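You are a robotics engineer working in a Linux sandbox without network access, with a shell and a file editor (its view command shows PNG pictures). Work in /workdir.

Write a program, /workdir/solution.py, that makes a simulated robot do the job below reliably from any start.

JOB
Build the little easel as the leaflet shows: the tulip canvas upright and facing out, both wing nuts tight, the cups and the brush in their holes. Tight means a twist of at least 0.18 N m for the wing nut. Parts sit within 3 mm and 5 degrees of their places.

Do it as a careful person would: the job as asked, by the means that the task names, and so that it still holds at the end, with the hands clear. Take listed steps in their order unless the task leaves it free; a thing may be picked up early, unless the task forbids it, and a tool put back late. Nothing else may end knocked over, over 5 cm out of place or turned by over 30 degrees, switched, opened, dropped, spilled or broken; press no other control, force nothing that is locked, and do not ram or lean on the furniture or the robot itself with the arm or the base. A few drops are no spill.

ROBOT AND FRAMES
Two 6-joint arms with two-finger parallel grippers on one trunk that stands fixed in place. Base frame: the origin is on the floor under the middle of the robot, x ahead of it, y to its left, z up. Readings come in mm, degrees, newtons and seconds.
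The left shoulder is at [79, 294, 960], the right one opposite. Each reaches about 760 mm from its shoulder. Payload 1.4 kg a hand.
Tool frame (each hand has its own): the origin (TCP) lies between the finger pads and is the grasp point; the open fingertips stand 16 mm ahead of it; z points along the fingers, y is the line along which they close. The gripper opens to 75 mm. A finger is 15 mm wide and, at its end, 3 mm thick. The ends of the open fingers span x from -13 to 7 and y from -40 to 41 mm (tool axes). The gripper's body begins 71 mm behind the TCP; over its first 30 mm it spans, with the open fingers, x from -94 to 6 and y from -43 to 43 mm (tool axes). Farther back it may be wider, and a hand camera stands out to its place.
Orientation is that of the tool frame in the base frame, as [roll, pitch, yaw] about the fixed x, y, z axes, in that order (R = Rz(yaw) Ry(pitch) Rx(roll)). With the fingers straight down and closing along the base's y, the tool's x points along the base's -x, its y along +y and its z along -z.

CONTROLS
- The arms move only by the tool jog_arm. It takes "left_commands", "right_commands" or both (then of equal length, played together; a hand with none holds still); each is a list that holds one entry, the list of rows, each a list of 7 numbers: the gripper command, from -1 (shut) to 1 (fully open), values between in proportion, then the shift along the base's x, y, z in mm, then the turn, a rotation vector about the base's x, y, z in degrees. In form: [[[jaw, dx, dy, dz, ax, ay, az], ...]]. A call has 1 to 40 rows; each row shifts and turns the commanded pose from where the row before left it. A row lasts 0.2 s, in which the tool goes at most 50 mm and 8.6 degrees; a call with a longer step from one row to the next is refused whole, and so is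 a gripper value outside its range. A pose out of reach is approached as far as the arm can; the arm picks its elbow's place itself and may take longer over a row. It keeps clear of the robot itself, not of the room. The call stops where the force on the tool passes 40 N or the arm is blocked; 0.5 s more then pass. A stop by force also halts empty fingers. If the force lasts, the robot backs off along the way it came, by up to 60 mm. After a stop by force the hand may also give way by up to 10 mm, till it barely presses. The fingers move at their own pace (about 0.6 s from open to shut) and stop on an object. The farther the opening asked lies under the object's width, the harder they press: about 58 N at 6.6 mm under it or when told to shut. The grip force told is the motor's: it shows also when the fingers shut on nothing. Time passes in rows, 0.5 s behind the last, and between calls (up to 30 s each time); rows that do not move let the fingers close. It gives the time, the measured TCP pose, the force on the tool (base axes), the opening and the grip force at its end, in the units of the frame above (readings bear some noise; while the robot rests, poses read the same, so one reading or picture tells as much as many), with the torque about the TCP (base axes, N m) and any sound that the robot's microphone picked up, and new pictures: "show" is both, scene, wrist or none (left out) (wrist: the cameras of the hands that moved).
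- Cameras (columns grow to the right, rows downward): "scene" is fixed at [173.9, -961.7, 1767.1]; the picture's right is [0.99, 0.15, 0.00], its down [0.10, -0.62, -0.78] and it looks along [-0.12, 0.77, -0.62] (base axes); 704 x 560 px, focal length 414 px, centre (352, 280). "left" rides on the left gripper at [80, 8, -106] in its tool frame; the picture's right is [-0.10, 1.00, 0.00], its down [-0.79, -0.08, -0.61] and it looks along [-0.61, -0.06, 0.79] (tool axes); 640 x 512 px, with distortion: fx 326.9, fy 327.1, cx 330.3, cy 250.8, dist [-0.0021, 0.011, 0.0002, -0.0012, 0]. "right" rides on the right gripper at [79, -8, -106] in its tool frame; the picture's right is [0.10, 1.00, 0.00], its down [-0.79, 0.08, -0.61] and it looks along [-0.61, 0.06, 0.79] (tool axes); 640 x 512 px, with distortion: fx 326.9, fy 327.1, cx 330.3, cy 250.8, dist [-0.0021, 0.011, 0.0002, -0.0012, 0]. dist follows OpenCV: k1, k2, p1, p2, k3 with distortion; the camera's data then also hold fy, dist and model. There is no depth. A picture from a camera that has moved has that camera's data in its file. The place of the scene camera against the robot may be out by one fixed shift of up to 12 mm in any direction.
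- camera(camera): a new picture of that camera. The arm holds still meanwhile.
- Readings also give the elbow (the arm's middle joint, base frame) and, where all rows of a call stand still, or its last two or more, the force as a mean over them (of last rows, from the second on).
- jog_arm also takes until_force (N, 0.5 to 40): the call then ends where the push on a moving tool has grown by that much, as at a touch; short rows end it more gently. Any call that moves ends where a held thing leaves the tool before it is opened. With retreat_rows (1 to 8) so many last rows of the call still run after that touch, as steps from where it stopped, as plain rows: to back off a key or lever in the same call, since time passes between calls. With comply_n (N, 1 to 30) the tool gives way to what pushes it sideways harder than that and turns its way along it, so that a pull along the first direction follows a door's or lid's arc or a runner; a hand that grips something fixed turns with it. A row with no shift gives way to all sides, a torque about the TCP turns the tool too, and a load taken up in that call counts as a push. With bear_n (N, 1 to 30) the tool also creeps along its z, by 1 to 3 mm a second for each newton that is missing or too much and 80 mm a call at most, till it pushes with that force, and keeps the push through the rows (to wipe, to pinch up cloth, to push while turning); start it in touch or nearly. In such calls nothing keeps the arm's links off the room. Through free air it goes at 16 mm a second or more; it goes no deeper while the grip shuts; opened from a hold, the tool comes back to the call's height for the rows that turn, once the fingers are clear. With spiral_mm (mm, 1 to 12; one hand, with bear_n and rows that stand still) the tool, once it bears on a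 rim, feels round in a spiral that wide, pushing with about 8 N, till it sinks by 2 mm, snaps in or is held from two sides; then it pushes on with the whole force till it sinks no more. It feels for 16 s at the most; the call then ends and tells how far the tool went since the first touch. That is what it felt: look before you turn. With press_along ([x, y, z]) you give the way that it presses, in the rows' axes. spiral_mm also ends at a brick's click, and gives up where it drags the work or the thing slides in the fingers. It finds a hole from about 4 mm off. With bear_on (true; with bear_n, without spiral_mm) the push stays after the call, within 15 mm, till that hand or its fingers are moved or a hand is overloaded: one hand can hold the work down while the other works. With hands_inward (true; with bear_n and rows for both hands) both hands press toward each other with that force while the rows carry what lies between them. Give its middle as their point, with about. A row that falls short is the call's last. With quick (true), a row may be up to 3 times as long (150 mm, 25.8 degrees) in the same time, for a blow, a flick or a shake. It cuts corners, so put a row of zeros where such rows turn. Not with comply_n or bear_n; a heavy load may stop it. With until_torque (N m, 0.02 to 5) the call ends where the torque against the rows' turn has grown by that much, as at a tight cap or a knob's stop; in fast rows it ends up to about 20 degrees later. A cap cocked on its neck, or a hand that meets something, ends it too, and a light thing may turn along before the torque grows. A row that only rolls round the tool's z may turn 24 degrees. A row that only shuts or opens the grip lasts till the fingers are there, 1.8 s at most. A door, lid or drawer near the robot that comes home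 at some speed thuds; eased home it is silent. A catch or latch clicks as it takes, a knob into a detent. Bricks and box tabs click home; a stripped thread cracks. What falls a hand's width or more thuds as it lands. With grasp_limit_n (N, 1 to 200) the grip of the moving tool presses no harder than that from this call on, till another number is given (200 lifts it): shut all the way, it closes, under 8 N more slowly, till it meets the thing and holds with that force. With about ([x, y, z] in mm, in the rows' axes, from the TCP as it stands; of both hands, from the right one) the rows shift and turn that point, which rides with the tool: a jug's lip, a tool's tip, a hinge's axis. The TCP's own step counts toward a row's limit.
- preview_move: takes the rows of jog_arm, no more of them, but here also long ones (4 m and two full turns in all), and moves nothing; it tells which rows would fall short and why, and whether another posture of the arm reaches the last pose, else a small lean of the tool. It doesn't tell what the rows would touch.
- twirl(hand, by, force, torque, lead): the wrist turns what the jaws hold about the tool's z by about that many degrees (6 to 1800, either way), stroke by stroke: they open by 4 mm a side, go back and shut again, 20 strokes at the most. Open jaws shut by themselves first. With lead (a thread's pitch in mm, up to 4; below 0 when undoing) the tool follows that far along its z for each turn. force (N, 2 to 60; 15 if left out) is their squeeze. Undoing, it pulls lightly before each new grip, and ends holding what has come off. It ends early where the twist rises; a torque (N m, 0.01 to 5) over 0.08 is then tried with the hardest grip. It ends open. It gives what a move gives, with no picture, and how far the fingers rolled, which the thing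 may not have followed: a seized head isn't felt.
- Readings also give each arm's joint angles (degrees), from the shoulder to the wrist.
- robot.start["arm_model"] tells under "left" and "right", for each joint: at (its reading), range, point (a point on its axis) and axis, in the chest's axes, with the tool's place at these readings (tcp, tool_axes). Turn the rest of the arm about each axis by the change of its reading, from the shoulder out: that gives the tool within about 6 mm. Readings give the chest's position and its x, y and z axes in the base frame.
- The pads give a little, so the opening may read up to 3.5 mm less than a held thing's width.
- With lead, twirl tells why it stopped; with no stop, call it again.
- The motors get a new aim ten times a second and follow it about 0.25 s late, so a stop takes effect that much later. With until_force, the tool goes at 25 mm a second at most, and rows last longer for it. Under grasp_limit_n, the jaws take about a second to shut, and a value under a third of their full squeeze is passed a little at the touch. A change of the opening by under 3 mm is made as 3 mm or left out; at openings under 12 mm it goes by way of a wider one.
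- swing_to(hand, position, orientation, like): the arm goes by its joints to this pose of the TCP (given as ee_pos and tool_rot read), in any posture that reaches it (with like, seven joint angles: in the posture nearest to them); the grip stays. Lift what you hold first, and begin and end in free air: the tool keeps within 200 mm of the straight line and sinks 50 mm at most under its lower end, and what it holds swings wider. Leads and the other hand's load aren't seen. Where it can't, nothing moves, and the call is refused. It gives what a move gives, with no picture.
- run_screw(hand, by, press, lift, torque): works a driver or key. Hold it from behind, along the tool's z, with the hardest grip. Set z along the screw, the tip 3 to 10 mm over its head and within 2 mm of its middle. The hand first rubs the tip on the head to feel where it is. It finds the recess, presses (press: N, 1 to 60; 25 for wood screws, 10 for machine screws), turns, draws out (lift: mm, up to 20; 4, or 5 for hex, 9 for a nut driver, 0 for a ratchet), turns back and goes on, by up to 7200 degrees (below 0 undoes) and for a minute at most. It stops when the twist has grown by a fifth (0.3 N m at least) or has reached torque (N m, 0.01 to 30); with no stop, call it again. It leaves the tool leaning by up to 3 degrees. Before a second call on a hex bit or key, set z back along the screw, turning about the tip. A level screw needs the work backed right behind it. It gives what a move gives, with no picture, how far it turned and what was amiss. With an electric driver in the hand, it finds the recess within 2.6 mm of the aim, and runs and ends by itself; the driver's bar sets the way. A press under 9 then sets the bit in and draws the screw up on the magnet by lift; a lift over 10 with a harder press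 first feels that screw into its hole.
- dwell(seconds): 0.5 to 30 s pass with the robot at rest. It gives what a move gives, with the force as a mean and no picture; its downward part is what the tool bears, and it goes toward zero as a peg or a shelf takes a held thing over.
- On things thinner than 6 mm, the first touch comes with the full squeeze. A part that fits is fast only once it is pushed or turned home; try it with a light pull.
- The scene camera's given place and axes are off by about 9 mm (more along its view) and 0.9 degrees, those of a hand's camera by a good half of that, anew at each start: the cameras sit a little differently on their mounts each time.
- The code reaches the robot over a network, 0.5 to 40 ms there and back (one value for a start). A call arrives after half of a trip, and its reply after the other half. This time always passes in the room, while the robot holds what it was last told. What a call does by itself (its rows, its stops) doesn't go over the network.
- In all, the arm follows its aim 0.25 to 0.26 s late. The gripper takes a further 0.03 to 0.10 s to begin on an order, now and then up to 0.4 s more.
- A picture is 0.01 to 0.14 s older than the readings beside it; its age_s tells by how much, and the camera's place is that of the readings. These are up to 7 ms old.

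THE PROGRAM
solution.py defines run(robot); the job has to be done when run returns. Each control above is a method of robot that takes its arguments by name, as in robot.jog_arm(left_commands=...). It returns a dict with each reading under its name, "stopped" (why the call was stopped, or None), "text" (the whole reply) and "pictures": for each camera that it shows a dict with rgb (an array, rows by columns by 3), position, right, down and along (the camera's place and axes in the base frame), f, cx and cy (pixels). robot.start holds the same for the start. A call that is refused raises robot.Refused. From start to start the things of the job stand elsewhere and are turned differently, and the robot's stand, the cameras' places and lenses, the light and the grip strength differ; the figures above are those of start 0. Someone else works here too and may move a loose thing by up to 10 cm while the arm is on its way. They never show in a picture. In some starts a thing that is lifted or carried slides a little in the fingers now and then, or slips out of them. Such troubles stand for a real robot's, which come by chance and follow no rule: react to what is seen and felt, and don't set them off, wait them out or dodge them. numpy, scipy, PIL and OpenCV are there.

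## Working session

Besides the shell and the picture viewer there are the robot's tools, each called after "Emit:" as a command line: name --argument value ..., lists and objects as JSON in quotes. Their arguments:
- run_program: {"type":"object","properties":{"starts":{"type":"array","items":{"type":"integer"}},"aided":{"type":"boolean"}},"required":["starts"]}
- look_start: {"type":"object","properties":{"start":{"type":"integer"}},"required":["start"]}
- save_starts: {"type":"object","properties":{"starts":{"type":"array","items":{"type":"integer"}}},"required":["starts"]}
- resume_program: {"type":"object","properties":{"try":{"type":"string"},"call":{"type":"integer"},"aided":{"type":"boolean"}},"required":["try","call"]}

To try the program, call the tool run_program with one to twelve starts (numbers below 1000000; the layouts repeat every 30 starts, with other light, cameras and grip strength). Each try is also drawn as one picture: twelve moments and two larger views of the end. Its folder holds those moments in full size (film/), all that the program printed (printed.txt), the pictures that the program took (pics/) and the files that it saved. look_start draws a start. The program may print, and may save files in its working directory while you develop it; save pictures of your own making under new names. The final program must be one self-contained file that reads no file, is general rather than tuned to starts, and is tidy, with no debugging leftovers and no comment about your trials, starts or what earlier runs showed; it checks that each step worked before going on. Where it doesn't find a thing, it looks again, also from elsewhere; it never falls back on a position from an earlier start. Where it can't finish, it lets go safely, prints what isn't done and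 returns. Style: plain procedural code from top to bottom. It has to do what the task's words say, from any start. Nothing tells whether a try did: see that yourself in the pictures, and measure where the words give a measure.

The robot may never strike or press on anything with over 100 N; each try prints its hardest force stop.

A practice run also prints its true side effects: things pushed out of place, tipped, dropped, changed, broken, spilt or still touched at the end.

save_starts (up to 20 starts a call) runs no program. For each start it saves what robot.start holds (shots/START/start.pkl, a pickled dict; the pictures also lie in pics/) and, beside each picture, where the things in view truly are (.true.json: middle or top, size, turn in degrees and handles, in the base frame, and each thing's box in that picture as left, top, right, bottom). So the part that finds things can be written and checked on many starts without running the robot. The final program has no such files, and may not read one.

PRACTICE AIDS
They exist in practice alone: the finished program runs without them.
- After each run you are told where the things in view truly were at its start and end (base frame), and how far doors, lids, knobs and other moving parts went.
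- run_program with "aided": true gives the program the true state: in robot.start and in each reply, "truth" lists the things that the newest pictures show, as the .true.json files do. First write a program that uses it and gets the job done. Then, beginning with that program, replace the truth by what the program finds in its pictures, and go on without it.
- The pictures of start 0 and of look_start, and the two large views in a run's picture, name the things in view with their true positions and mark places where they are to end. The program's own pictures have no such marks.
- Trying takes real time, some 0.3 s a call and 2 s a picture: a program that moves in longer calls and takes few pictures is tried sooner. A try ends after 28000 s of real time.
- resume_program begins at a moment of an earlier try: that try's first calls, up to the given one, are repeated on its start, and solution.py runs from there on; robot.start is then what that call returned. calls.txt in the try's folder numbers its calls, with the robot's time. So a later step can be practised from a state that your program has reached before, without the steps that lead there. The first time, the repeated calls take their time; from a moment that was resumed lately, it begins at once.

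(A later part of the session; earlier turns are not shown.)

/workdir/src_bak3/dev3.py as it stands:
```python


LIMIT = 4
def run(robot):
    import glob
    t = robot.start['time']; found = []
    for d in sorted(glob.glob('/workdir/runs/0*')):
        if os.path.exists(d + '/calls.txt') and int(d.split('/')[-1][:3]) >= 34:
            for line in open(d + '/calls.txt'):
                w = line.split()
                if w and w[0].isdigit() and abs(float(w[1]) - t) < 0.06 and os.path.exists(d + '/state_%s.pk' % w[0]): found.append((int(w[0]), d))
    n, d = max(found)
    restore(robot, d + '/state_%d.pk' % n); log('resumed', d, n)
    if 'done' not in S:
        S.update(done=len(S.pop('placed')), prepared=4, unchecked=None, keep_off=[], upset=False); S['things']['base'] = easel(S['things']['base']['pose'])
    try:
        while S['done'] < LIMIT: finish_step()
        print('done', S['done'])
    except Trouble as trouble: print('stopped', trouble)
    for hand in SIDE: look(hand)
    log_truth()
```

```bash
cd /workdir && cat src/job.py src/models.py src/parts.py
```

```text
# ---------------------------------------------------------------- sliding the base to where all steps are within reach

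RIM = np.array([(x, y, -18) for x in np.linspace(-120, 120, 25) for y in np.linspace(-75, 75, 16) if abs(x) == 120 or abs(y) == 75])


def base_room(poses, thing):
    """How near the base comes to the thing in each of the poses."""
    return room(apply(poses, RIM), np.full(len(RIM), 5.0), boxes_of(thing['model'], thing['pose']))


def room_to_stay(poses, stay):
    """How near the base comes, in each of the poses, to the things that stay where they are; -1 off the table."""
    free = np.min([base_room(poses, S['things'][name]) for name in stay], 0)
    return np.where(on_table(apply(poses, RIM * [0.85, 0.8, 1]), 0).all(1), free, -1)


def site_cost(site):
    """How awkward the steps are with the base at that site."""
    total = 0
    for step in STEPS[S['done']:]:
        things, kind = scene_at(site, step), step['kind']
        cost = both_hands(place_costs, step, things)[0]
        if kind in STORED:
            poses = np.array([thing['pose'] for thing in S['things'].values() if thing['kind'] == kind])
            cost = np.minimum((both_hands(pick_costs, kind, poses, scenery(things))[0] + cost[:, None]).min((0, 2)).max(), cost.min() + 15)
        total += cost.min()
        if np.isinf(total):
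            break
        if kind == 'peg':
            beside = [scene_at(site @ shift(x, y), step) for x, y in ((6, 0), (-6, 0), (0, 6), (0, -6))]
            total += 4 * sum(np.isinf(both_hands(pinch_costs, step, scene, 4)[0].min()) for scene in beside)
    return total


def fixtures():
    return [name for name, thing in S['things'].items() if thing['kind'] in HOLDERS + STORED]


def choose_site():
    """Settles on the pose for the base that best weighs easy steps against a long slide."""
    W, stay = S['things']['base']['pose'], fixtures()
    x, y, yaw = np.array(list(itertools.product(range(385, 440, 15), range(-220, 221, 20), range(-110, -69, 10)))).T
    sites = np.concatenate([[W], shift(x, y, W[2, 3]) @ rz(yaw)])
    cost = norm(gap(W, sites)[:, :2]) / 60 + np.abs(gap(W, sites)[:, 5]) / 40 + (3 + S['done']) * (np.arange(len(sites)) > 0)
    cost += ((sites[:, 0, 3] - 410) / 25) ** 2 + (sites[:, 1, 3] / 150) ** 2 + (wrap(yaw_of(sites) + 90) / 20) ** 2
    cost[1:] += np.where(room_to_stay(sites[1:], stay) > 9, 0, np.inf)
    cost += 3 * np.sum([base_room(sites, thing) < 8 for thing in without('base', *stay).values()], 0)
    cost += sum(6 * (norm(gap(site, sites)) < 12) for site in S['shunned'])
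    tried = {}
    while np.isfinite(cost.min()) and np.isfinite(list(tried.values())).sum() < 8 and len(tried) < 40:
        k = cost.argmin()
        tried[k], cost[k] = cost[k] + site_cost(sites[k]), np.inf
        cost += 1.5 * (norm(gap(sites[k], sites)) < 25)
    log('sites', *['%s %.0f: %.1f' % (sites[k][:2, 3].round(), yaw_of(sites[k]), tried[k]) for k in tried])
    for k in sorted(tried, key=tried.get)[:4]:
        tried[k] += 3 * sum(np.isinf(site_cost(sites[k] @ shift(x, y))) for x, y in ((4, 4), (-4, -4), (4, -4), (-4, 4)) if k > 0)
        if tried[k] == min(tried.values()):
            break
    if np.isinf(min(tried.values(), default=np.inf)):
        raise Trouble('there is no room to build the easel')
    S['site'] = sites[min(tried, key=tried.get)]
    return True


def slides(start, site, count=600):
    """Ways to slide the base to the site, each turning it mostly at one place, and their lengths."""
    chance, way = np.random.default_rng(0), gap(start, site)
    paths, lengths = [], []
    for k in range(count):
        turn = way[5] - 360 * np.sign(way[5]) * (abs(way[5]) > 120 and k % 2)
        via = way[:2] * chance.uniform() + chance.normal(0, 60, 2) * chance.uniform() * (k > 1)
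        first, second = np.sort(chance.uniform(-0.7, 1.7, 2).clip(0, 1))
        keys = np.array([(0, 0, 0), (*via, turn * first), (*via, turn * second), (*way[:2], turn)])
        gone = np.concatenate([[0], np.cumsum(norm(np.diff(keys, axis=0) * [1, 1, 2]) + 1e-6)])
        paths.append(nudged(start, np.column_stack([np.interp(np.linspace(0, gone[-1], 31), gone, key) for key in keys.T])))
        lengths.append(gone[-1])
    return np.array(paths), np.array(lengths)


def holds(path, things):
    """The moves, each with one grip, that take the base along the path; None if a stretch is out of reach."""
    cost, T = both_hands(pick_costs, 'base', path, scenery(things))
    cost, moves, first = cost + [grip['cost'] for grip in KINDS['base']['grips']], [], 0
    while first < len(path) - 1:
        worst = np.maximum.accumulate(cost[:, first:], 1)
        gain = np.arange(worst.shape[1])[:, None] * 6.0 / len(path) - worst - 50 * (np.arange(worst.shape[1]) == 0)[:, None]
        gain[:, -1] += 2
        side, count, grip = np.unravel_index(gain.argmax(), gain.shape)
        if count == 0:
            return None
        moves.append(dict(name='base', hand=list(SIDE)[side], grip=KINDS['base']['grips'][grip], T=T[side, first, grip], askew=0.0,
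                          path=path[first:first + count + 1], cost=2 + worst[side, count, grip]))
        first += count
    return moves


def plan_slide(stay):
    """The path for the base, the parts that lie in its way, and the first move along it."""
    W = S['things']['base']['pose']
    paths, lengths = slides(W, S['site'])
    poses, loose = paths.reshape(-1, 4, 4), list(without('base', *stay))
    free = room_to_stay(poses, stay).reshape(len(paths), -1)
    free = (free - np.minimum(free[:, :1] - 7, 0) * np.linspace(1, 0, free.shape[1])).min(1)
    near = np.array([base_room(poses, S['things'][name]).reshape(len(paths), -1) for name in loose])
    hit = (near < np.minimum(near[:, :, :1] - 2, 10)).any(2).T
    cost = np.where(free > 4, lengths / 100 + 20 / np.maximum(free, 1) + 3 * hit.sum(1), np.inf)
    plans = []
    for k in np.argsort(cost)[:40]:
        if np.isinf(cost[k]) or len(plans) > 3:
            break
        blockers = [name for name, touched in zip(loose, hit[k]) if touched]
        moves = holds(paths[k], without('base', *blockers))
        plans += [(cost[k] + sum(move['cost'] for move in moves), paths[k], blockers, moves)] if moves else []
    if not plans:
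        raise Trouble('the base cannot be slid to a place within reach')
    cost, path, blockers, moves = min(plans, key=lambda plan: plan[0])
    log('slide plan', cost, path[[0, 15, -1], :2, 3].ravel(), blockers, [(move['hand'], len(move['path']), round(move['cost'], 1)) for move in moves])
    return path, blockers, moves[0]


def slide(move):
    """Grips the wall between the cup holes and slides the base along the move's path."""
    hand = move['hand']
    grasp(move)
    held = S['held']
    poses = move['path'] @ inv(held['pose'])
    poses = frame(np.linspace(1, 0, len(poses))[:, None] * gap(poses[0], tool(hand))[:3]) @ poses
    drive(hand, poses[1:], 3.5 * unit(np.diff(poses[:, :3, 3], axis=0)), PAD[:3, 3], (12, 4))
    settle(hand, poses[-1], PAD[:3, 3], 3)
    relax(hand)
    pose = tool(hand) @ held['pose']
    log('slid', gap(move['path'][-1], pose))
    S['held'], S['things']['base'] = None, easel(shift(*pose[:2, 3], move['path'][0, 2, 3]) @ rz(yaw_of(pose)))
    set_grip(hand, wide('base'))
    retreat(hand)
    if not follow_base([look(hand)], 20):
        S['doubts'].add('base')


def carry_out(move):
    """Makes a planned move of a part from one place on the table to another."""
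    log('=== MOVE', move['name'], move['hand'], move['cost'], move['askew'], move['spot'][:2, 3] if 'spot' in move else move.get('path', [None])[-1])
    if np.isinf(move['cost']):
        raise Trouble('the ' + move['name'] + ' is out of reach')
    if 'motion' in move:
        return push(move)
    pick(move)
    put_down(move['hand'], move['spot'])
    if move['askew']:
        S['doubts'].add(move['name'])


def at_site():
    way = gap(S['things']['base']['pose'], S['site'])
    return norm(way[:2]) < 9 and abs(way[5]) < 4


def place_base():
    """Clears the way for the base and slides it on towards its site. True once it is there."""
    stay = fixtures()
    while not at_site():
        path, blockers, first = plan_slide(stay)
        if not blockers:
            slide(first)
            return False
        swept = [box for pose in path[::2] for box in boxes_of(BASE, pose)]
        swept += [(T, low - 8, high + 8) for T, low, high in swept]
        for name in blockers:
            move = any_move([name], None, swept)
            if np.isfinite(move['cost']):
                carry_out(move)
                return False
        stay += blockers
    if np.isinf(site_cost(S['things']['base']['pose'])):
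        S['shunned'].append(S['site'])
        return not choose_site()
    S['home'] = S['things']['base']['pose']
    return True


def tidy_up():
    """Moves one part that would be out of reach once the easel has grown. True if there is none."""
    for name, thing in without('base').items():
        kind = thing['kind']
        if kind not in HOLDERS + STORED:
            then = scene_at(S['site'], last_step(kind))
            now, later = (both_hands(pick_costs, kind, thing['pose'][None], scenery(dict(then, base=base)))[0] + own_costs(kind)
                          for base in (S['things']['base'], then['base']))
            behind = norm(apply(inv(S['site']) @ thing['pose'], thing['model']['points'])[:, :2] - [0, 150]).min() < 200
            if later.min() > now.min() + 2 or np.isinf(later.min()) and behind:
                move = any_move([name], None)
                if np.isfinite(move['cost']):
                    carry_out(move)
                    return False
    return True


def learn_site():
    """Looks at the base from several sides, so that the arms are best known where they will work."""
    S['marks'].append(S['things']['base']['pose'])
    for hand in SIDE:
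        park(OTHER[hand])
        study_base(hand, 3)
    S['site'] = S['things']['base']['pose']
    return True


# ---------------------------------------------------------------- the job

def build(step):
    """Makes the next move for this step."""
    S['site'] = S['things']['base']['pose']
    names = [name for name, thing in S['things'].items() if thing['kind'] == step['kind']]
    move = any_move(names, step)
    if 'goal' not in move or np.isinf(move['cost']):
        return carry_out(move)
    log('=== FIT', move['name'], move['hand'], move['cost'])
    pick(move)
    S['failed'].append(move)
    hands = bring(step, move['goal'])
    checkpoint(goal=move['goal'], hands=hands)
    S['held']['fitting'] = True
    insert(step, move['goal'], hands)
    S['failed'].pop()
    release(step, move['goal'])


def release(step, goal):
    """Lets go of the part in the easel, and notes it as still to be checked."""
    hand = S['held']['hand']
    seat = frame(step['out'] * height_of(step, goal) * (step['kind'] in ('peg', 'nut'))) @ goal
    relax(hand)
    held = let_go(hand)
    S['things'][held['name']] = dict(new_thing(held['kind'], S['things']['base']['pose'] @ seat), seat=seat, by=hand)
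    S['unchecked'] = held['name']
    retreat(hand)


def check(step):
    """Counts the step as done if its part is seen in its place; else the part has to be sought."""
    name, before = S['unchecked'], S['things']['base']['pose']
    there = screw_down(name, step) if step['kind'] == 'nut' else is_there(name, step)
    log_truth(name)
    if there and step['kind'] == 'peg' and not pinch_home(name, step):
        raise Trouble('the ' + name + ' would not go home')
    if not there:
        hunt('base')
        if norm(gap(before, S['things']['base']['pose'])) > 7:
            raise Trouble('the easel has been moved')
    S['unchecked'] = None
    if not there:
        S['doubts'].add(name)
        raise Trouble('the ' + name + ' did not stay in its place')
    del S['things'][name]
    S.update(done=S['done'] + 1, failed=[])
    S['things']['base'] = easel(S['things']['base']['pose'])


def free_hands():
    """Puts down what a hand still holds and draws both hands back from the work."""
    held = S['held']
    if held and held.pop('fitting', False):
        hand, step = held['hand'], STEPS[S['done']]
        S['goal'][hand], W = tool(hand), S['things']['base']['pose']
        goal = min(step['goal'] @ KINDS[held['kind']]['same'], key=lambda goal: norm(gap(W @ goal, tool(hand) @ held['pose'])[3:]))
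        glide(hand, frame(W[:3, :3] @ step['out'] * max(step['lead'] + 12 - height_of(step, goal), 0)) @ tool(hand), 4)
        if held['kind'] == 'peg' and height_of(step, goal) < step['lead'] + 2:
            release(step, goal)
    if S['held'] and held['kind'] == 'base':
        S['things']['base'] = easel(tool(held['hand']) @ let_go(held['hand'])['pose'])
        S['doubts'].add('base')
    elif S['held']:
        park(OTHER[held['hand']])
        put_down(held['hand'], held['source'])
    for hand in SIDE:
        if tool(hand)[2, 3] < TABLE + 230:
            S['lag'][hand] = np.zeros(6)
            retreat(hand, 30)
    S['upset'] = False


def has_strayed():
    """True if the easel has been pushed far from its site, or to where a step can't be done."""
    W = S['things']['base']['pose']
    away = norm(gap(S['home'], W) * [1, 1, 0, 0, 0, 2])
    return away > 35 or away > 2 and np.isinf(site_cost(W))


PREPARATIONS = (choose_site, place_base, learn_site, tidy_up)


def work_on():
    """Does the one thing that is due next."""
    if S['upset']:
        free_hands()
    elif S['doubts']:
        hunt(min(S['doubts']))
    elif S['unchecked']:
        check(STEPS[S['done']])
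    elif S['prepared'] > 1 and has_strayed():
        S['prepared'] = 0
    elif S['prepared'] < len(PREPARATIONS):
        S['prepared'] += PREPARATIONS[S['prepared']]()
    else:
        build(STEPS[S['done']])


def finish_step():
    """Works till one more step is done, and sorts out whatever goes wrong on the way."""
    done, troubles = S['done'], []
    while S['done'] == done:
        try:
            checkpoint()
            work_on()
            troubles.append(None)
        except (Trouble, S['robot'].Refused, ValueError) as trouble:
            log('TROUBLE', trouble, '' if isinstance(trouble, Trouble) else __import__('traceback').format_exc())
            S['upset'] = True
            troubles.append(Trouble(trouble))
        if len(troubles) > 70 or sum(map(bool, troubles)) > 9:
            raise next(filter(None, troubles[::-1]), Trouble('the parts keep getting in each other\'s way'))


def run(robot):
    begin(robot)
    try:
        survey()
        while S['done'] < len(STEPS):
            finish_step()
        print('The easel is built.')
    except Trouble as trouble:
        print('Stopped because', trouble, '- still to be fitted:', ', '.join(step['kind'] for step in STEPS[S['done']:]))
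        with contextlib.suppress(Trouble):
            free_hands()
    for hand in SIDE:
        with contextlib.suppress(Trouble):
            park(hand)
    log_end()


def mount(hand):
    """The hand camera's nominal pose in the tool frame."""
    s = SIDE[hand]
    along, right = unit([-0.6096, -0.0598 * s, 0.7905]), unit([-0.0977 * s, 0.9952, 0])
    right = unit(right - along * (right @ along))
    return frame([80, 8 * s, -106], np.array([right, np.cross(along, right), along]).T)


def finger_edges(hand, opening):
    """The fingers' outline as the hand's own camera sees it."""
    both = [[(5.4, 3.14, 14), (5.4, 7.55, -11), (5.6, 22.75, -48)], [(5.5, 0.3, 15.3), (6, 2.7, 15.3)],
            [(1.5, 0, 15.3), (-5, 0, 16.15), (-13.7, 0, 7), (-19.9, 0.1, 0), (-30.1, 0.85, -11), (-39.9, 1.5, -22)]]
    one = [[(-39.9, 1.5, -22), (-51.4, 2.2, -35)], [(3.5, 24.93, -61.6), (-14.5, 24.8, -61.7)]]
    other = [[(3.55, 24.8, -54), (3.3, 24.95, -70)], [(5, -29, -62.85), (5, -8, -62.85)]]
    return shape(2.5, *[outline((np.array(line) + [0, opening / 2, 0]) * [1, s * SIDE[hand], 1], False)
                        for s, lines in ((-1, both + one), (1, both + other)) for line in lines])


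@functools.lru_cache(200)
def gripper(opening):
    """The hand as convex bodies in the tool frame."""
    levels = [(16, -5, 3), (-11, -30, 7.6), (-35, -51.5, 17.5), (-48, -66, 23), (-62, -94, 25), (-76, -94, 25)]
    solids = []
    for s in (-1, 1):
        for pair in zip(levels, levels[1:]):
            solids.append(solid([(x, s * (opening / 2 + y), z) for z, back, thick in pair for x in (back, 5.6) for y in (0, thick)]))
    solids += block(-94, 6, -44, 44, -100, -62.5)['solids'] + block(-90, -12, -32, 32, -200, -100)['solids']
    return {'solids': solids}


@functools.lru_cache(200)
def bulky(opening, hand):
    """The hand with its camera and wrist, as it hides things from the other camera."""
    y = 8 * SIDE[hand]
    extra = block(68, 108, y - 18, y + 18, -138, -92)['solids'] + block(-12, 70, y - 14, y + 14, -136, -108)['solids']
    return {'solids': gripper(opening)['solids'] + extra + block(-130, 0, -45, 45, -290, -135)['solids'], 'margin': 1.2}


POSTS = (-55.0, 55.0)
BASE = shape(4, block(-125, 125, -80, 80, -23, 0), *[window(x - 6.25, x + 6.25, 28.75, 41.25, 0) for x in POSTS],
             ring((-45, -50, 0), 17.5), ring((45, -50, 0), 17.5), ring((103, -48, 0), 5.55))
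UPRIGHT = shape(2, block(-5.7, 5.7, -5.8, 5.8, -18, 0), block(-7.7, 7.7, -23.7, 23.7, 0.2, 7.6), block(-7.8, 7.8, -7.8, 7.8, 0.2, 159.9),
                rod((0, 0, 160), (0, 0, 183), 2.7, ()), ring((0, -7.85, 22), 3.7, (0, 1, 0)), ring((0, 7.85, 22), 3.7, (0, 1, 0)))
PEG = shape(1.2, block(-6.8, 6.8, -21.9, 0, -6.8, 6.8), rod((0, 0, 0), (0, 20, 0), 2.8, (1,)))
LEDGE = shape(3, block(-94.9, 94.9, -12, 15.1, 0.3, 25.8), block(-94.9, 94.9, -35.6, -25.4, 0.3, 25.8),
              {'solids': block(-94.9, 94.9, -35, 15, 0.3, 13)['solids']}, window(-94.9, 94.9, -25.4, -12, 13),
              *[window(x - 8.55, x + 8.55, -8.55, 8.55, 25.8) for x in POSTS])
CLAMP = shape(3, block(-71.9, 71.9, -42.6, 13.5, 0.3, 11.8), *[window(x - 8.7, x + 8.7, -8.7, 8.7, 11.8) for x in POSTS])
CROSSBAR = shape(3, block(-71.9, 71.9, -10.9, 10.9, 0.5, 11.8), *[ring((x, 0, 11.8), 3.64) for x in POSTS])
WING = np.array([(7, 2), (13, 5), (15, 13), (14, 15.7), (11, 16.5), (8, 14), (7, 10)])
NUT = shape(1, rod((0, 0, 0), (0, 0, 9.5), 6.9), ring((0, 0, 9.5), 3.14),
            *[prism([(s * x, -1.75, z) for x, z in WING], (0, 3.5, 0)) for s in (-1, 1)])
WASHER = shape(1, rod((0, 0, 0), (0, 0, 2), 10), ring((0, 0, 2), 3.4))
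CUP = shape(2, rod((0, 0, 0), (0, 0, 42), 16.5), ring((0, 0, 42), 14.5))
BRUSH = shape(2, rod((0, 0, 0), (0, 0, 82), 4.8), {'solids': rod((0, 0, 82), (0, 0, 130), 4.5)['solids']})
CANVAS = shape(3, block(-75, 75, -6, 6, 0, 90))
STAND = shape(3, block(-50, 50, -21, -7, 0, 18), block(-50, 50, 7, 21, 0, 18), {'solids': block(-72, 72, -12, 12, 0, 5)['solids']})
RACK = shape(2, block(-22, 22, -20, 20, 0, 30), block(-22, 22, -120, -20, 0, 8), block(-18, 18, -60.3, -49.7, 8, 16),
             block(-18, 18, -105.3, -94.7, 8, 16), {'solids': block(-12, 12, -142, 42, 0, 6)['solids']})
LEAFLET = shape(8, outline([(-210, 0, 1), (210, 0, 1), (210, 167, 265), (-210, 167, 265)]),
                *[{'solids': [solid([(x, y, z) for x in (-210, 210) for z in (low, low + 33) for y in (0.63 * z + 1, 193)])]}
                  for low in range(0, 264, 33)])


def grips(spots, yaws, pitches, width, lying=np.eye(4), best=0):
    """Ways to hold a part: the tool's pose in the part's frame, the width held and a cost.

    A spot is (x, y, height of the lowest fingertip corner, cost); with a pitch over 0 the hand leans to its camera's side.
    """
    found = []
    for (x, y, z, cost), yaw, pitch in itertools.product(spots, yaws, pitches):
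        p = np.radians(pitch)
        z = z + 6 * np.cos(p) + max(7 * np.sin(p), -3.5 * np.sin(p))
        pose = inv(lying) @ shift(x, y, z) @ rz(yaw) @ ry(-pitch) @ frame(R=DOWN) @ inv(PAD)
        found.append({'pose': pose, 'width': width, 'cost': cost + ((pitch - best) / 45) ** 2})
    return found


def spins(turn, step, about_point=(0, 0, 0)):
    return frame(about_point) @ turn(np.arange(0, 360, step)) @ inv(frame(about_point))


PAD = shift(-1.5, 0, 10)
PITCHES = (-32, -24, -16, -8, 0, 10, 20, 30, 38, 45, 51)
LYING = shift(z=7.8) @ ry(90)
ONLY = np.eye(4)[None]

# For each kind of part: its model, how it rests on the table, the turns that leave it the same, and the ways to hold it.
KINDS = {
    'base': dict(model=BASE, colour='wood', levels=(5, 24), weight=1.5, middle=(0, -50, -5), rest=shift(z=26), same=ONLY,
                 grips=grips([(0, -50, -10, 0)], (90, -90), PITCHES[1:], 58.5, best=15)),
    'upright': dict(model=UPRIGHT, colour='wood', levels=(3, 12), weight=0.33, middle=(0, 0, 70), rest=LYING, same=spins(rz, 180),
                    grips=grips([(z, 0, 2.5, abs(z - 70) / 80) for z in (45, 70, 95)], (0, 180), PITCHES + (42, 48), 15.6, LYING)),
    'peg': dict(model=PEG, colour='dark', levels=(4, 10), weight=0.03, middle=(0, -9, 0), rest=shift(z=7), same=spins(ry, 90),
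                grips=grips([(0, -13, -4.8, 0)], (90, -90), PITCHES + (48,), 13.8)),
    'ledge': dict(model=LEDGE, colour='wood', levels=(3, 24), weight=1.3, middle=(0, -10, 12), rest=shift(), same=ONLY,
                  grips=grips([(x, -10.3, 9, abs(x) / 60) for x in (-78, -72, -35, 0, 35, 72, 78)], (0, 180), PITCHES + (48,), 50.8)),
    'canvas': dict(model=CANVAS, colour='paper', levels=(40, 75, 88), weight=0.6, middle=(0, 0, 45), rest=shift(), same=ONLY,
                   askew=(3, 6, 8, 10), grips=grips([(x, 0, 68, abs(x) / 40) for x in (-60, -45, -30, -20, -10, 0, 10, 20, 30, 45, 60)],
                                                    (0, 180), PITCHES + (60, 70), 12)),
    'clamp': dict(model=CLAMP, colour='dark', levels=(2, 10), weight=0.62, middle=(0, -15, 6), rest=shift(), same=ONLY,
                  grips=grips([(x, -14.6, 2.5, abs(x) / 30) for x in (-25, -12, 0, 12, 25)], (0, 180), PITCHES, 56)),
    'crossbar': dict(model=CROSSBAR, colour='wood', levels=(2, 10), weight=0.25, middle=(0, 0, 6), rest=shift(), same=spins(rz, 180),
                     grips=grips([(x, 0, 2.5, abs(x) / 30) for x in (-25, -12, 0, 12, 25)], (0,), PITCHES, 22)),
    'washer': dict(model=WASHER, askew=(), colour='steel', levels=(1,), weight=0.04, middle=(0, 0, 1), rest=shift(), same=spins(rz, 10),
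                   grips=grips([(0, 0, -3, 0)], (0,), (-16, -8, 0), 20, best=8) + grips([(0, 0, -4.5, 0)], (0,), (10, 20, 30, 38), 20, best=8)
                   + [dict(grip, dip=5) for grip in grips([(2, 0, 3, 4)], (0,), (5, 12, 20), 20)]),
    'nut': dict(model=NUT, colour='brass', levels=(4, 9), weight=0.15, middle=(0, 0, 7), rest=shift(), same=spins(rz, 180),
                grips=grips([(0, 0, 1.5, 0)], (0,), PITCHES, 13.8, best=25)),
    'cup': dict(model=CUP, askew=(), colour='blue', levels=(5, 38), weight=0.15, force=12, middle=(0, 0, 20), rest=shift(), same=spins(rz, 15),
                grips=grips([(0, 0, 25, 0)], (0,), PITCHES, 33, best=15)),
    'brush': dict(model=BRUSH, askew=(), colour='red', levels=(4,), weight=0.06, middle=(0, 0, 65), rest=shift(z=4.8) @ ry(90),
                  same=spins(rz, 15), grips=grips([(0, 0, 55, 0)], (0,), PITCHES, 9.6, best=30)),
    'rack': dict(model=RACK, colour='wood', levels=(1, 7), rest=shift()),
    'stand': dict(model=joined((STAND, np.eye(4)), (CANVAS, shift(z=5))), sign=block(-50, 50, -21, -7, 0, 18), colour='wood',
                  levels=(3, 15), rest=shift()),
    'leaflet': dict(model=LEAFLET, colour='paper', levels=(0,), rest=shift()),
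}
```

```bash
cd /workdir && cat src/devlog.py src/dev3.py lg.py tmp/ed1.py; ls; ls runs 2>/dev/null | tail -5
```

```text
import pickle, time, os
np.set_printoptions(precision=2,suppress=True,linewidth=220)
D={'n':0,'v':0,'log':None,'calls':[],'t0':time.process_time()}
def log(*a):
    if D['log'] is None: D['log']=open('log.txt','w')
    print(f"[{D['n']}]",*[round(float(x),2) if isinstance(x,(float,np.floating)) else x for x in a],file=D['log']); D['log'].flush()
def log_call(hand,part,options):
    D['n']+=1; r=S['now']
    with open('calls.pk','ab') as f: pickle.dump(dict(n=D['n'],hand=hand,aims=part[[0,-2,-1]],rows=len(part)-1,options=options,jaw=S['jaw'][hand],now={k:v for k,v in r.items() if k!='pictures'}),f)
    if r['stopped'] or 'reach' in r['text']: log('!!',hand,r['stopped'],[l for l in r['text'].split('\n') if 'reach' in l])
def log_view(view,reply):
    D['n']+=1; view['n']=D['n']
    d={k:v for k,v in view.items() if k not in ('rgb','gx','gy','blocked')}; d['mount']=S['mount'][view['hand']]; d['truth']=D['truth']=reply.get('truth')
    with open('views.pk','ab') as f: pickle.dump(d,f)
def truth(name,hand=None):
    r=S['robot'].camera(camera=hand or 'scene'); D['n']+=1
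    return [t for t in r.get('truth',[]) if t['name']==name]
def log_fit(view,name,model,result,others,delta):
    log('  fit',name,'n',result['count'],'sup',result['support'],delta)
    pts=contour(view,model,result['C'],others)[0]
    with open('fits.pk','ab') as f: pickle.dump(dict(n=view['n'],name=name,uv=project(view,apply(result['C'],pts)),C=result['C'],support=result['support']),f)
def checkpoint(**extra):
    with open('state_%d.pk'%D['n'],'wb') as f: pickle.dump(({k:v for k,v in S.items() if k not in('robot','now','views')},{k:v for k,v in S['now'].items() if k!='pictures'},extra),f)
def restore(robot,path):
    s,now,extra=pickle.load(open(path,'rb')); S.clear(); S['pressing']=None; S.update(s); S['robot']=robot; S['now']=now; D['n']=int(path.split('_')[-1][:-3]); return extra
def log_truth(name=None):
    kinds={'base':'base','upright':'upright','peg':'peg','ledge':'canvas ledge','canvas':'tulip','clamp':'clamp','crossbar':'crossbar','washer':'washer','nut':'nut','cup':'cup','brush':'brush'}
    tr=D.get('truth') or []; b=[t for t in tr if t['name']=='easel base']
    if b: D['base']=shift(*b[0]['centre'])@shift(z=13)@rz(b[0]['yaw'])
    if 'base' not in D: return
    for t in tr:
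        if name is None or kinds[name.split()[0]] in t['name']:
            p=apply(inv(D['base']),t['centre'])
            if abs(p[0])<130 and abs(p[1])<85: log('  TRUTH',t['name'],p,'yaw',wrap(t['yaw']-yaw_of(D['base'])),'tilt',t['tilt'],t['foot_top_z'])
def restore_at(robot,run,n):
    import glob
    d=glob.glob('/workdir/runs/'+run+'*')[0]; k=max(k for k in [int(f.split('_')[-1][:-3]) for f in glob.glob(d+'/state_*.pk')] if k<=n); extra=restore(robot,d+'/state_%d.pk'%k); D['n']=n
    with open(d+'/calls.pk','rb') as f:
        while f.peek(1):
            c=pickle.load(f)
            if k<c['n']<=n: S['now']=c['now']; h=c['hand']; S['aim'][h]=c['aims'][-1]; S['jaw'][h]=c['jaw']; S['goal'][h]=tool(h)
    return extra
def log_end():
    log('END',S['done'],S['now']['time'],time.process_time()-D['t0']); print('calls',D['n'],'cpu',round(time.process_time()-D['t0']))
def log_swing(hand): D['n']+=1


LIMIT = 15
def run(robot):
    import glob
    t = robot.start['time']; found = []
    for d in sorted(glob.glob('/workdir/runs/0*')):
        if os.path.exists(d + '/calls.txt') and int(d.split('/')[-1][:3]) >= 40:
            for line in open(d + '/calls.txt'):
                w = line.split()
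                if w and w[0].isdigit() and abs(float(w[1]) - t) < 0.06 and os.path.exists(d + '/state_%s.pk' % w[0]): found.append((int(w[0]), d))
    n, d = max(found)
    restore(robot, d + '/state_%d.pk' % n); log('resumed', d, n)
    if 'adrift' not in S: S.update(adrift={'left', 'right'}, chance=np.random.default_rng(0), home=S['marks'][-1])
    try:
        while S['done'] < LIMIT: finish_step()
        print('done', S['done'])
    except Trouble as trouble: print('stopped', trouble)
    for hand in SIDE: park(hand); look(hand)
    log_truth(); log_end()
# python lg.py DIR [from-regex] [extra-drop-regex]: compact log
import sys,re
d=sys.argv[1]; L=open(f'runs/{d}/log.txt').read().split('\n')
if len(sys.argv)>2 and sys.argv[2]:
    i=[k for k,l in enumerate(L) if re.search(sys.argv[2],l)]; L=L[i[0]:] if i else L[-20:]
drop=r"\] +fit |calibrate|mount|settle|line_up|leans|watch|eased|'base'|lifted|TRUTH|\] things|\] sites|\] base |^$"+('|'+sys.argv[3] if len(sys.argv)>3 else '')
out=[]; run=[]
def flush():
    if run:
        out.append('   (%d strokes, %d tighten, %d reach; last: %s)'%(sum('stroke' in l for l in run),sum('tighten' in l for l in run),sum('!!' in l for l in run),run[-1][:60])); run.clear()
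for l in L:
    if re.search(drop,l): continue
    if re.search(r'\] (stroke|tighten)|would meet the other|torque grew',l): run.append(l); continue
    flush()
    if 'entered?' in l:
        w=l.split()
        if out and 'entered?' in out[-1]: out[-1]+=' '+w[3]; continue
        l=' '.join(w[:2]+w[3:4])
    out.append(l[:130])
flush(); print('\n'.join(out))
import re
def sub(path, old, new, count=1):
    s=open(path).read()
    assert s.count(old)>=1, (path, old[:60])
    assert count!=1 or s.count(old)==1, ('many', path, old[:60])
    open(path,'w').write(s.replace(old,new))
def cut(path, start, end, new=''):
    s=open(path).read(); i=s.index(start); j=s.index(end,i) if end else len(s)
    open(path,'w').write(s[:i]+new+s[j:])
W,J,F,C,P='src/work.py','src/job.py','src/find.py','src/ctl.py','src/plan.py'
build.sh
dev.py
fake.py
jc.py
layouts
layouts_old
lg.py
lg.sh
lint.py
pics
runs
sf.py
shots
sim.py
simall.sh
solution.py
src
src_bak1
src_bak2
src_bak3
src_old
start0
tmp
tools_m.py
zoom.py
040_start23
040_start29
040_start5
041_start0
042_start23
```

```bash
cd /workdir && cat src/find.py
```

```text
# ---------------------------------------------------------------- finding things

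CELL = 2.0
GRID = np.stack(np.meshgrid(np.arange(100, 860, CELL), np.arange(-820, 840, CELL), [TABLE], indexing='ij'), -1)[:, :, 0]
COARSE = cv2.resize(GRID, None, fx=1 / 5, fy=1 / 5)
# Each colour's log(red / green) and log(blue / green), less the table's, and how far each may stray from that.
TINTS = {'table': ((0, -0.05), (0.12, 0.3)), 'wood': ((0.4, -0.14), (0.17, 0.25)), 'dark': ((0.6, -0.12), (0.22, 0.3)),
         'brass': ((0.37, -0.7), (0.3, 0.45)), 'blue': ((-0.22, 0.6), (0.3, 0.35)), 'paper': ((0.25, 0.15), (0.2, 0.3)),
         'steel': ((0.3, 0.08), (0.17, 0.2)), 'red': ((1.0, -0.1), (0.55, 0.45))}


def likeness(view, *colours):
    """How much each pixel is of each of these colours."""
    level = np.log(cv2.GaussianBlur(np.float32(view['rgb']), (0, 0), 0.7) + 3)
    tint = level[..., ::2] - level[..., 1:2]
    green = tint[::3, ::3][(tint[::3, ::3] < [-0.02, -0.2]).all(-1) & (view['blocked'][::3, ::3] == 0)]
    tint -= np.median(green, 0) if len(green) > 300 else np.float32([-0.12, -0.41])
    away = [(tint - np.float32(TINTS[colour][0])) / np.float32(TINTS[colour][1]) for colour in colours]
    return np.dstack([np.clip(1.5 - np.hypot(part[..., 0], part[..., 1]), 0, 1) for part in away])


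def pixels(view, points, mask=None):
    """Where the points lie in the view, and how finely it shows a level face there; with a mask, zero on it and outside."""
    P = apply(inv(view['pose']), points)
    uv, shown = project(view, P), P[..., 2] > 40
    shown &= ~hidden(points.reshape(-1, 3), view['pose'][:3, 3], PLATFORM['solids'], 3).reshape(shown.shape)
    if mask is not None:
        shown &= (uv > 2).all(-1) & (uv < np.array(mask.shape[::-1]) - 3).all(-1) & (sample(mask, uv) == 0)
    return uv, shown * (view['pose'][2, 3] - points[..., 2]) * 300 ** 2 / norm(P) ** 3


def covered(view):
    """The pixels that the hand and the known things take up."""
    mask = view['blocked']
    for thing in S['things'].values():
        mask = cover(view, thing['model'], inv(view['pose']) @ thing['pose'], 2, mask)
    return mask


def from_above(views, colour, levels):
    """A map of the table: 1 where something of that colour stands between the levels, -1 where it is bare, 0 if unknown."""
    total, weights = 0, 0.02
    for view in views:
        layers = np.dstack([likeness(view, colour, 'table'), np.float32(covered(view) == 0)])
        coarse = np.float32([np.dstack(pixels(view, COARSE + level * UP)) for level in levels])
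        maps = [cv2.resize(rough, GRID.shape[1::-1]) for rough in coarse]
        found = np.array([cv2.remap(layers, np.ascontiguousarray(fine[..., :2]), None, cv2.INTER_LINEAR) for fine in maps])
        weight = maps[0][..., 2] * (found[..., 2].min(0) > 0.99)
        total, weights = total + weight * (found[..., 0].min(0) - found[..., 1].max(0)), weights + weight
    return total / weights


def find_table(views):
    """Notes the low and the high corner of the green table top."""
    green = cv2.blur(from_above(views, 'wood', [0]), (5, 5)) < -0.3
    labels = cv2.connectedComponents(cv2.morphologyEx(green.astype(np.uint8), cv2.MORPH_OPEN, np.ones((7, 7))))[1]
    sizes = np.bincount(labels.ravel()) * (np.arange(labels.max() + 1) > 0)
    S['table'] = np.percentile(GRID[sizes[labels] > sizes.max() / 10][:, :2], [0.2, 99.8], axis=0)


def on_table(points, margin):
    return ((points[..., :2] > S['table'][0] + margin) & (points[..., :2] < S['table'][1] - margin)).all(-1)


def footprint(model, pose, border):
    """A filter that answers to the model's outline from above, with bare table round it."""
    bodies = [apply(pose, body['corners']) for body in model['solids']]
    bodies = [corners[:, 1::-1] / CELL for corners in bodies if corners[:, 2].min() < 15]
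    half = int(np.abs(np.vstack(bodies)).max()) + border + 2
    inside = np.zeros((2 * half + 1,) * 2, np.uint8)
    for corners in bodies:
        cv2.fillConvexPoly(inside, cv2.convexHull(np.round((corners + half) * 8).astype(np.int32)), 1, shift=3)
    outside = cv2.dilate(inside, np.ones((2 * border + 1,) * 2)) - inside
    return np.float32(inside / inside.sum() - outside / outside.sum())


def centred(model, rest):
    """The resting pose, shifted so that the middle of what lies on the table is at the origin."""
    corners = apply(rest, np.vstack([body['corners'] for body in model['solids']]))
    low = corners[corners[:, 2] < 15]
    return frame(-(low.min(0) + low.max(0)) / 2 * [1, 1, 0]) @ rest


def guesses(views, kind, rest, count):
    """The likeliest places of a thing of that kind, by its colour and its outline from above, each with its score."""
    model = KINDS[kind].get('sign', KINDS[kind]['model'])
    rest, seen = centred(model, rest), from_above(views, KINDS[kind]['colour'], KINDS[kind]['levels'])
    best, yaws = np.zeros(seen.shape, np.float32), np.zeros(seen.shape)
    for yaw in range(0, 360, 5 if np.ptp(bounds(model)) > 60 else 15):
        score = cv2.filter2D(seen, -1, footprint(model, rz(yaw) @ rest, 3))
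        yaws[score > best], best = yaw, np.maximum(score, best)
    best *= on_table(GRID, 10)
    for _ in range(count):
        cell = np.unravel_index(best.argmax(), best.shape)
        yield best[cell], [frame(GRID[cell]) @ rz(yaws[cell] + flip) @ rest for flip in (0, 180)]
        best[norm(GRID - GRID[cell]) < 20] = 0


def judge(views, name, reach):
    """Refines a thing's place in the views. Gives the share of its edges that they bear out."""
    thing = S['things'][name]
    results = [sight(view, name, reach, max(reach, 4)) for view in views]
    weights = np.array([r['count'] / norm(r['C'][:3, 3]) for r in results]) ** 2 + 1e-9
    trust = weights * np.array([r['support'] for r in results]) ** 6 + 1e-15
    thing['pose'] = nudged(thing['pose'], np.average([gap(thing['pose'], r['pose'])[[0, 1, 5]] for r in results], 0, trust))
    return np.average([r['support'] for r in results], 0, weights) * min(max(r['count'] for r in results) / 45, 1)


def locate(views, name, hints=(), least=0.85):
    """Searches the views for a thing, among all that is not known yet, and notes it if found. Gives the places that look like it."""
    kind, masks, found = name.split()[0], [covered(view) for view in views], []
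    points = KINDS[kind]['model']['points']
    tries = [(0.3 if k else 0.6, [pose]) for k, pose in enumerate(hints)]
    for k, (score, poses) in enumerate(tries + [guess for guess in guesses(views, kind, KINDS[kind]['rest'], 5) if guess[0] > 0.42]):
        shown = [np.sqrt(pixels(view, apply(poses[0], points), mask)[1].clip(0)).sum() for view, mask in zip(views, masks)]
        best = [views[k] for k in np.argsort(shown)[-3:]]
        for pose in poses:
            S['things'][name] = easel(pose) if kind == 'base' else new_thing(kind, pose)
            judge(best, name, np.clip(np.ptp(points, axis=0).max() / 12, 5, 30))
            support = judge(best, name, 2) * on_table(S['things'][name]['pose'][:3, 3], 0)
            thing = S['things'].pop(name)
            inside = room(apply(thing['pose'], fill(thing['model'], 8)[:, None, :3]), np.zeros(1), scenery(S['things'])) < 0
            if inside.mean() < 0.25 or k < len(hints):
                found.append((support + score / 3, support, score, thing))
    log('locate', name, *[np.array(f[1:3]) for f in sorted(found, key=lambda f: -f[0])[:4]])
    found.sort(key=lambda f: -f[0])
    S['things'].update([(name, thing) for total, support, score, thing in found if support > least - 0.35 and total > least][:1])
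    return [apply(thing['pose'], points.mean(0)) for total, support, score, thing in found if score > 0.62]


def learn_from_base(views):
    """Finds the base while the arms' errors are still unknown, and learns them from where each view shows it."""
    def fits(pose, reach):
        return [fit(view, BASE, best_shift(view, BASE, inv(view['pose']) @ pose, reach), [30, 30, 30, 8, 8, 8],
                    widths=(8, 6, 4, 2.5, 1.5, 1, 0.8)) for view in views]

    poses = [pose for score, pair in guesses(views, 'base', KINDS['base']['rest'], 2) for pose in pair]
    pose, results = max(((pose, fits(pose, 45)) for pose in poses), key=lambda p: sum(r['support'] ** 4 * r['count'] for r in p[1]))
    S['marks'] = [pose]
    for _ in range(3):
        good = [(view, r) for view, r in zip(views, results) if r['support'] > 0.75 and r['count'] > 100]
        log('base', S['marks'][0][:2, 3], yaw_of(S['marks'][0]), [(r['count'], round(r['support'], 2)) for r in results if r['count']])
        if not good:
            raise Trouble('the base was not found')
        S['sights'] = []
        for view, result in good:
            note_sight(view, result, 0)
        calibrate()
        for view in views:
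            view['pose'] = camera_pose(view['hand'], view['q'])
        results = fits(S['marks'][0], 8)
    S['things']['base'] = easel(S['marks'][0])


SPOTS = GRID[30::8, ::8].reshape(-1, 3) + 8 * UP


def look_round(wanted, nearest):
    """Takes a view, from that distance or farther, of as much as it can of the spots of the table that are wanted."""
    options = []
    for hand in SIDE:
        for point, distance in zip(S['chance'].choice(SPOTS, 6, p=wanted / wanted.sum()), nearest + np.array([0, 0, 60, 60, 120, 180])):
            for T in lookouts(hand, point, distance, scenery(S['things']) + S['keep_off'])[:5]:
                view = dict(S['blank'][hand], pose=T @ S['mount'][hand])
                options.append((wanted @ np.minimum(pixels(view, SPOTS, covered(view))[1], (240 / nearest) ** 2), hand, T))
    for gain, hand, T in sorted(options, key=lambda option: -option[0])[:5]:
        with contextlib.suppress(Trouble):
            park(OTHER[hand])
            travel(hand, T, 75)
            return [look(hand)]
    return []


def on_rack():
    """Places on the rack's plate and ridges where a washer might lie."""
    seats = [(x, y, 16) for x in (-10, 0, 10) for y in (-55, -100)] + [(x, y, 8) for x in (-15, -5, 5, 15) for y in (-32, -38, -72, -82, -116)]
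    taken = np.array([thing['pose'][:3, 3] for thing in S['things'].values()])
    return [pose for pose in S['things']['rack']['pose'] @ frame(seats) if norm(pose[:3, 3] - taken).min() > 18]


def hunt(name, views=()):
    """Looks for a thing till it is found: round where it was, wherever else it could lie, and closely at what is like it."""
    views, wanted, hints = list(views), on_table(SPOTS, 15) * np.clip(8 - SPOTS[:, 0] / 100, 1e-3, 1), []
    lost = S['things'].get(name)
    if lost:
        corners = apply(lost['pose'], np.vstack([body['corners'] for body in lost['model']['solids']]))
        if corners[:, 2].max() > TABLE + 20:
            for hand in SIDE:
                park(hand)
            S['keep_off'] = [(np.eye(4), corners.min(0) - [100, 100, 0], corners.max(0) + [100, 100, 0])]
        hints = [S['things'].pop(name)['pose']] + (on_rack() if lost['kind'] == 'washer' else [])
        wanted *= 0.01 + np.exp(-(norm((SPOTS - corners.mean(0))[:, :2]) / 90) ** 2)
    fresh, visited = views, [np.zeros(3)]
    for attempt in range(16):
        suspects = locate(views, name, hints, 0.85 - 0.011 * attempt) if fresh else []
        if name in S['things']:
            S['things'][name]['hunted'] = True
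            S['doubts'].discard(name)
            S['keep_off'] = []
            return views
        for view in fresh:
            wanted *= np.exp(-2.5 * pixels(view, SPOTS, covered(view))[1].clip(0, 1))
        if suspects and 2 * len(visited) < attempt + 3:
            visited.append(min(suspects, key=lambda spot: (norm(spot - visited) < 25).sum()))
            fresh = look_round(np.exp(-norm(SPOTS - visited[-1]) / 15), 170)
        else:
            fresh = look_round(wanted, 220)
        views = views + fresh
    S['things'].update({name: lost} if lost else {})
    raise Trouble('the ' + name + ' was not found')


def turn_tulips_front(views):
    """Gives the canvas the pose, of the two that its outline allows, that has the red of the tulips on its front."""
    thing, red = S['things']['canvas'], {-1: [0.0], 1: [0.0]}
    for view in views:
        side = int(np.sign(apply(inv(thing['pose']), view['pose'][:3, 3])[1]))
        face = np.stack(np.meshgrid(np.arange(-60, 60, 2), [6 * side], np.arange(35, 80, 2)), -1).reshape(-1, 3)
        uv, weight = pixels(view, apply(thing['pose'], face), view['blocked'])
        red[side] += [sample(likeness(view, 'red')[..., 0], uv[weight > 0]).mean() - 0.02] if (weight > 0).mean() > 0.7 else []
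    log('tulips', red)
    if sum(red[1]) > sum(red[-1]):
        thing['pose'] = thing['pose'] @ rz(180)


SURVEY = [(250, 440, 990, -70, 0), (400, 370, 1020, 5, 25), (300, 330, 1000, 0, 0), (300, 200, 990, -90, 0),
          (330, 110, 1000, -80, 22), (400, 110, 1020, -15, 25), (310, 100, 990, -20, 0)]
SOUGHT = ['leaflet', 'ledge', 'rack', 'clamp', 'upright 1', 'upright 2', 'crossbar', 'stand',
          'cup 1', 'cup 2', 'peg 1', 'peg 2', 'nut 1', 'nut 2']


def add_contents(name, views):
    """Adds the parts that a holder holds."""
    things = S['things']
    if name == 'stand':
        things['stand']['model'] = STAND
        things['canvas'] = new_thing('canvas', things['stand']['pose'] @ shift(z=5))
        turn_tulips_front(views)
    if name == 'rack':
        for part, seat in (('brush', (0, 0, 4)), ('washer 1', (0, -55, 16)), ('washer 2', (0, -100, 16))):
            things[part] = new_thing(part.split()[0], things['rack']['pose'] @ shift(*seat))


def survey():
    """Learns the arms' errors and finds all that is on the table."""
    views = []
    park('right')
    for hand in SIDE:
        park(hand)
        find_camera(hand)
        for place in SURVEY:
            travel(hand, posture(hand, *place))
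            views.append(look(hand))
        park(hand)
    find_table(views)
    learn_from_base(views)
    find_table(views)
    for name in SOUGHT:
        locate(views, name)
        if name in S['things']:
            add_contents(name, views)
    for name in SOUGHT:
        if name not in S['things']:
            views = hunt(name, views)
            add_contents(name, views)
    log('things', {name: np.round([*thing['pose'][:2, 3], yaw_of(thing['pose'])]).tolist() for name, thing in S['things'].items()}, S['table'])
```

```bash
cd /workdir && export OMP_NUM_THREADS=1; python lg.py 042_start23 "=== FIT nut" anchored | cut -c1-170; grep -n "tighten\|stroke" runs/042_start23/log.txt | tail -75 | cut -c1-70 | column -c 200; ls runs/042_start23 | grep -v state | head -20
```

```text
[429] === FIT nut 1 left 2.15
[437] gripped nut 1 12.5 58.2 [-0.8  -0.17  1.01]
[448] entered? -3.38
[450] caught? 5.57
[454] wrench [1.04 1.31] [-74.91   0.09]
   (24 strokes, 17 tighten, 0 reach; last: [614] tighten 89.39 2.25 0.45)
[618] screwed True 2233.46 0
[618] === FIT nut 2 right 2.19
[629] gripped nut 2 12.5 58.3 [ 0.48 -0.26  0.13]
[642] entered? -3.84
[644] caught? 5.52
[648] wrench [1.25 1.02] [-89.91   0.09]
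   (25 strokes, 69 tighten, 0 reach; last: [890] tighten 10.81 2.18 0.33)
[894] screwed True 2429.19 0
[894] === FIT cup 2 right 1.35
[902] gripped cup 2 32.3 10.1 [-0.22  0.2  -0.63]
[908] easel moved [ 1.78 -3.61  0.37]
[913] !! right None ["right hand out of reach, approached as far as the arm can: row 2 (row 2: the arm would meet the robot's body
[917] !! right None ["right hand out of reach, approached as far as the arm can: row 1 (row 1: the arm would meet the robot's body
[918] entered? 8.96
[923] !! right None ["right hand out of reach, approached as far as the arm can: row 2 (row 2: the arm would meet the robot's body
[925] !! right None ["right hand out of reach, approached as far as the arm can: row 1 (row 1: the arm would meet the robot's body
[927] !! right None ["right hand out of reach, approached as far as the arm can: row 1 (row 1: the arm would meet the robot's body
[929] !! right None ["right hand out of reach, approached as far as the arm can: row 1 (row 1: the arm would meet the robot's body
[930] entered? 6.72
[931] !! right None ["right hand out of reach, approached as far as the arm can: row 1 (row 1: the arm would meet the robot's body
[933] !! right None ["right hand out of reach, approached as far as the arm can: row 1 (row 1: the arm would meet the robot's body
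[935] !! right None ["right hand out of reach, approached as far as the arm can: row 1 (row 1: the arm would meet the robot's body
[939] !! right None ["right hand out of reach, approached as far as the arm can: row 1 (row 1: the arm would meet the robot's body
[941] !! right None ["right hand out of reach, approached as far as the arm can: row 2 (row 2: the arm would meet the robot's body
[944] entered? -13.4
[945] home? -2.89 [-0.29 -0.02 -2.89]
[946] pushed 2.5 -2.99 [-0.36 -0.2  -2.99] [-2.63  4.73 -0.06] [0.2, -0.4, 4.7]
[952] easel moved [-0.83  2.59  0.13]
[952] placed cup 2 right 0.98 75 0.74 [-0.85 -1.43 -2.75] 3.16
[953] placed cup 2 left 0.88 119 0.56 [ 0.62 -0.25  2.76] 2.82
[953] === FIT cup 1 right 1.39
[955] !! right None ['right hand out of reach, approached as far as the arm can: row 14 (row 14: joint 4 at its end (1 is at the s
[956] stopped off [ 78.05 559.12  99.2   -5.11 -32.65  27.75]
[957] TROUBLE the right arm was stopped on its way 
[958] === FIT cup 1 right 1.43
[968] gripped cup 1 32.3 12.3 [ 0.03  0.68 -0.81]
[979] entered? -5.74
[980] home? 0.54 [-1.01  0.73  0.54]
[981] pushed 2.5 -2.53 [-2.24  0.28 -2.53] [-0.06  0.87 -0.  ] [-0.5, -1.7, -0.3]
[987] placed cup 1 right 0.96 115 0.96 [ 0.76  0.38 -2.34] 1.27
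[987] === FIT brush right 0.79
[995] gripped brush 8.9 57.6 [ 1.34 -0.66  1.02]
[1004] easel moved [ 0.82 -2.51 -0.18]
[1006] entered? -4.88
[1007] home? -1.64 [-1.31  0.41 -1.64]
[1008] pushed 2.5 -2.07 [-1.84  0.48 -2.07] [-0.03  0.69  0.2 ] [-0.9, 0.5, 3.4]
[1014] placed brush right 0.94 58 0.82 [ 0.63  0.1  -1.38] 1.35
[1018] END 15 1820.4 18.01
calls.pk
calls.txt
film
film.png
fits.pk
log.txt
pics
printed.txt
solution.py
views.pkbash: column: command not found
```

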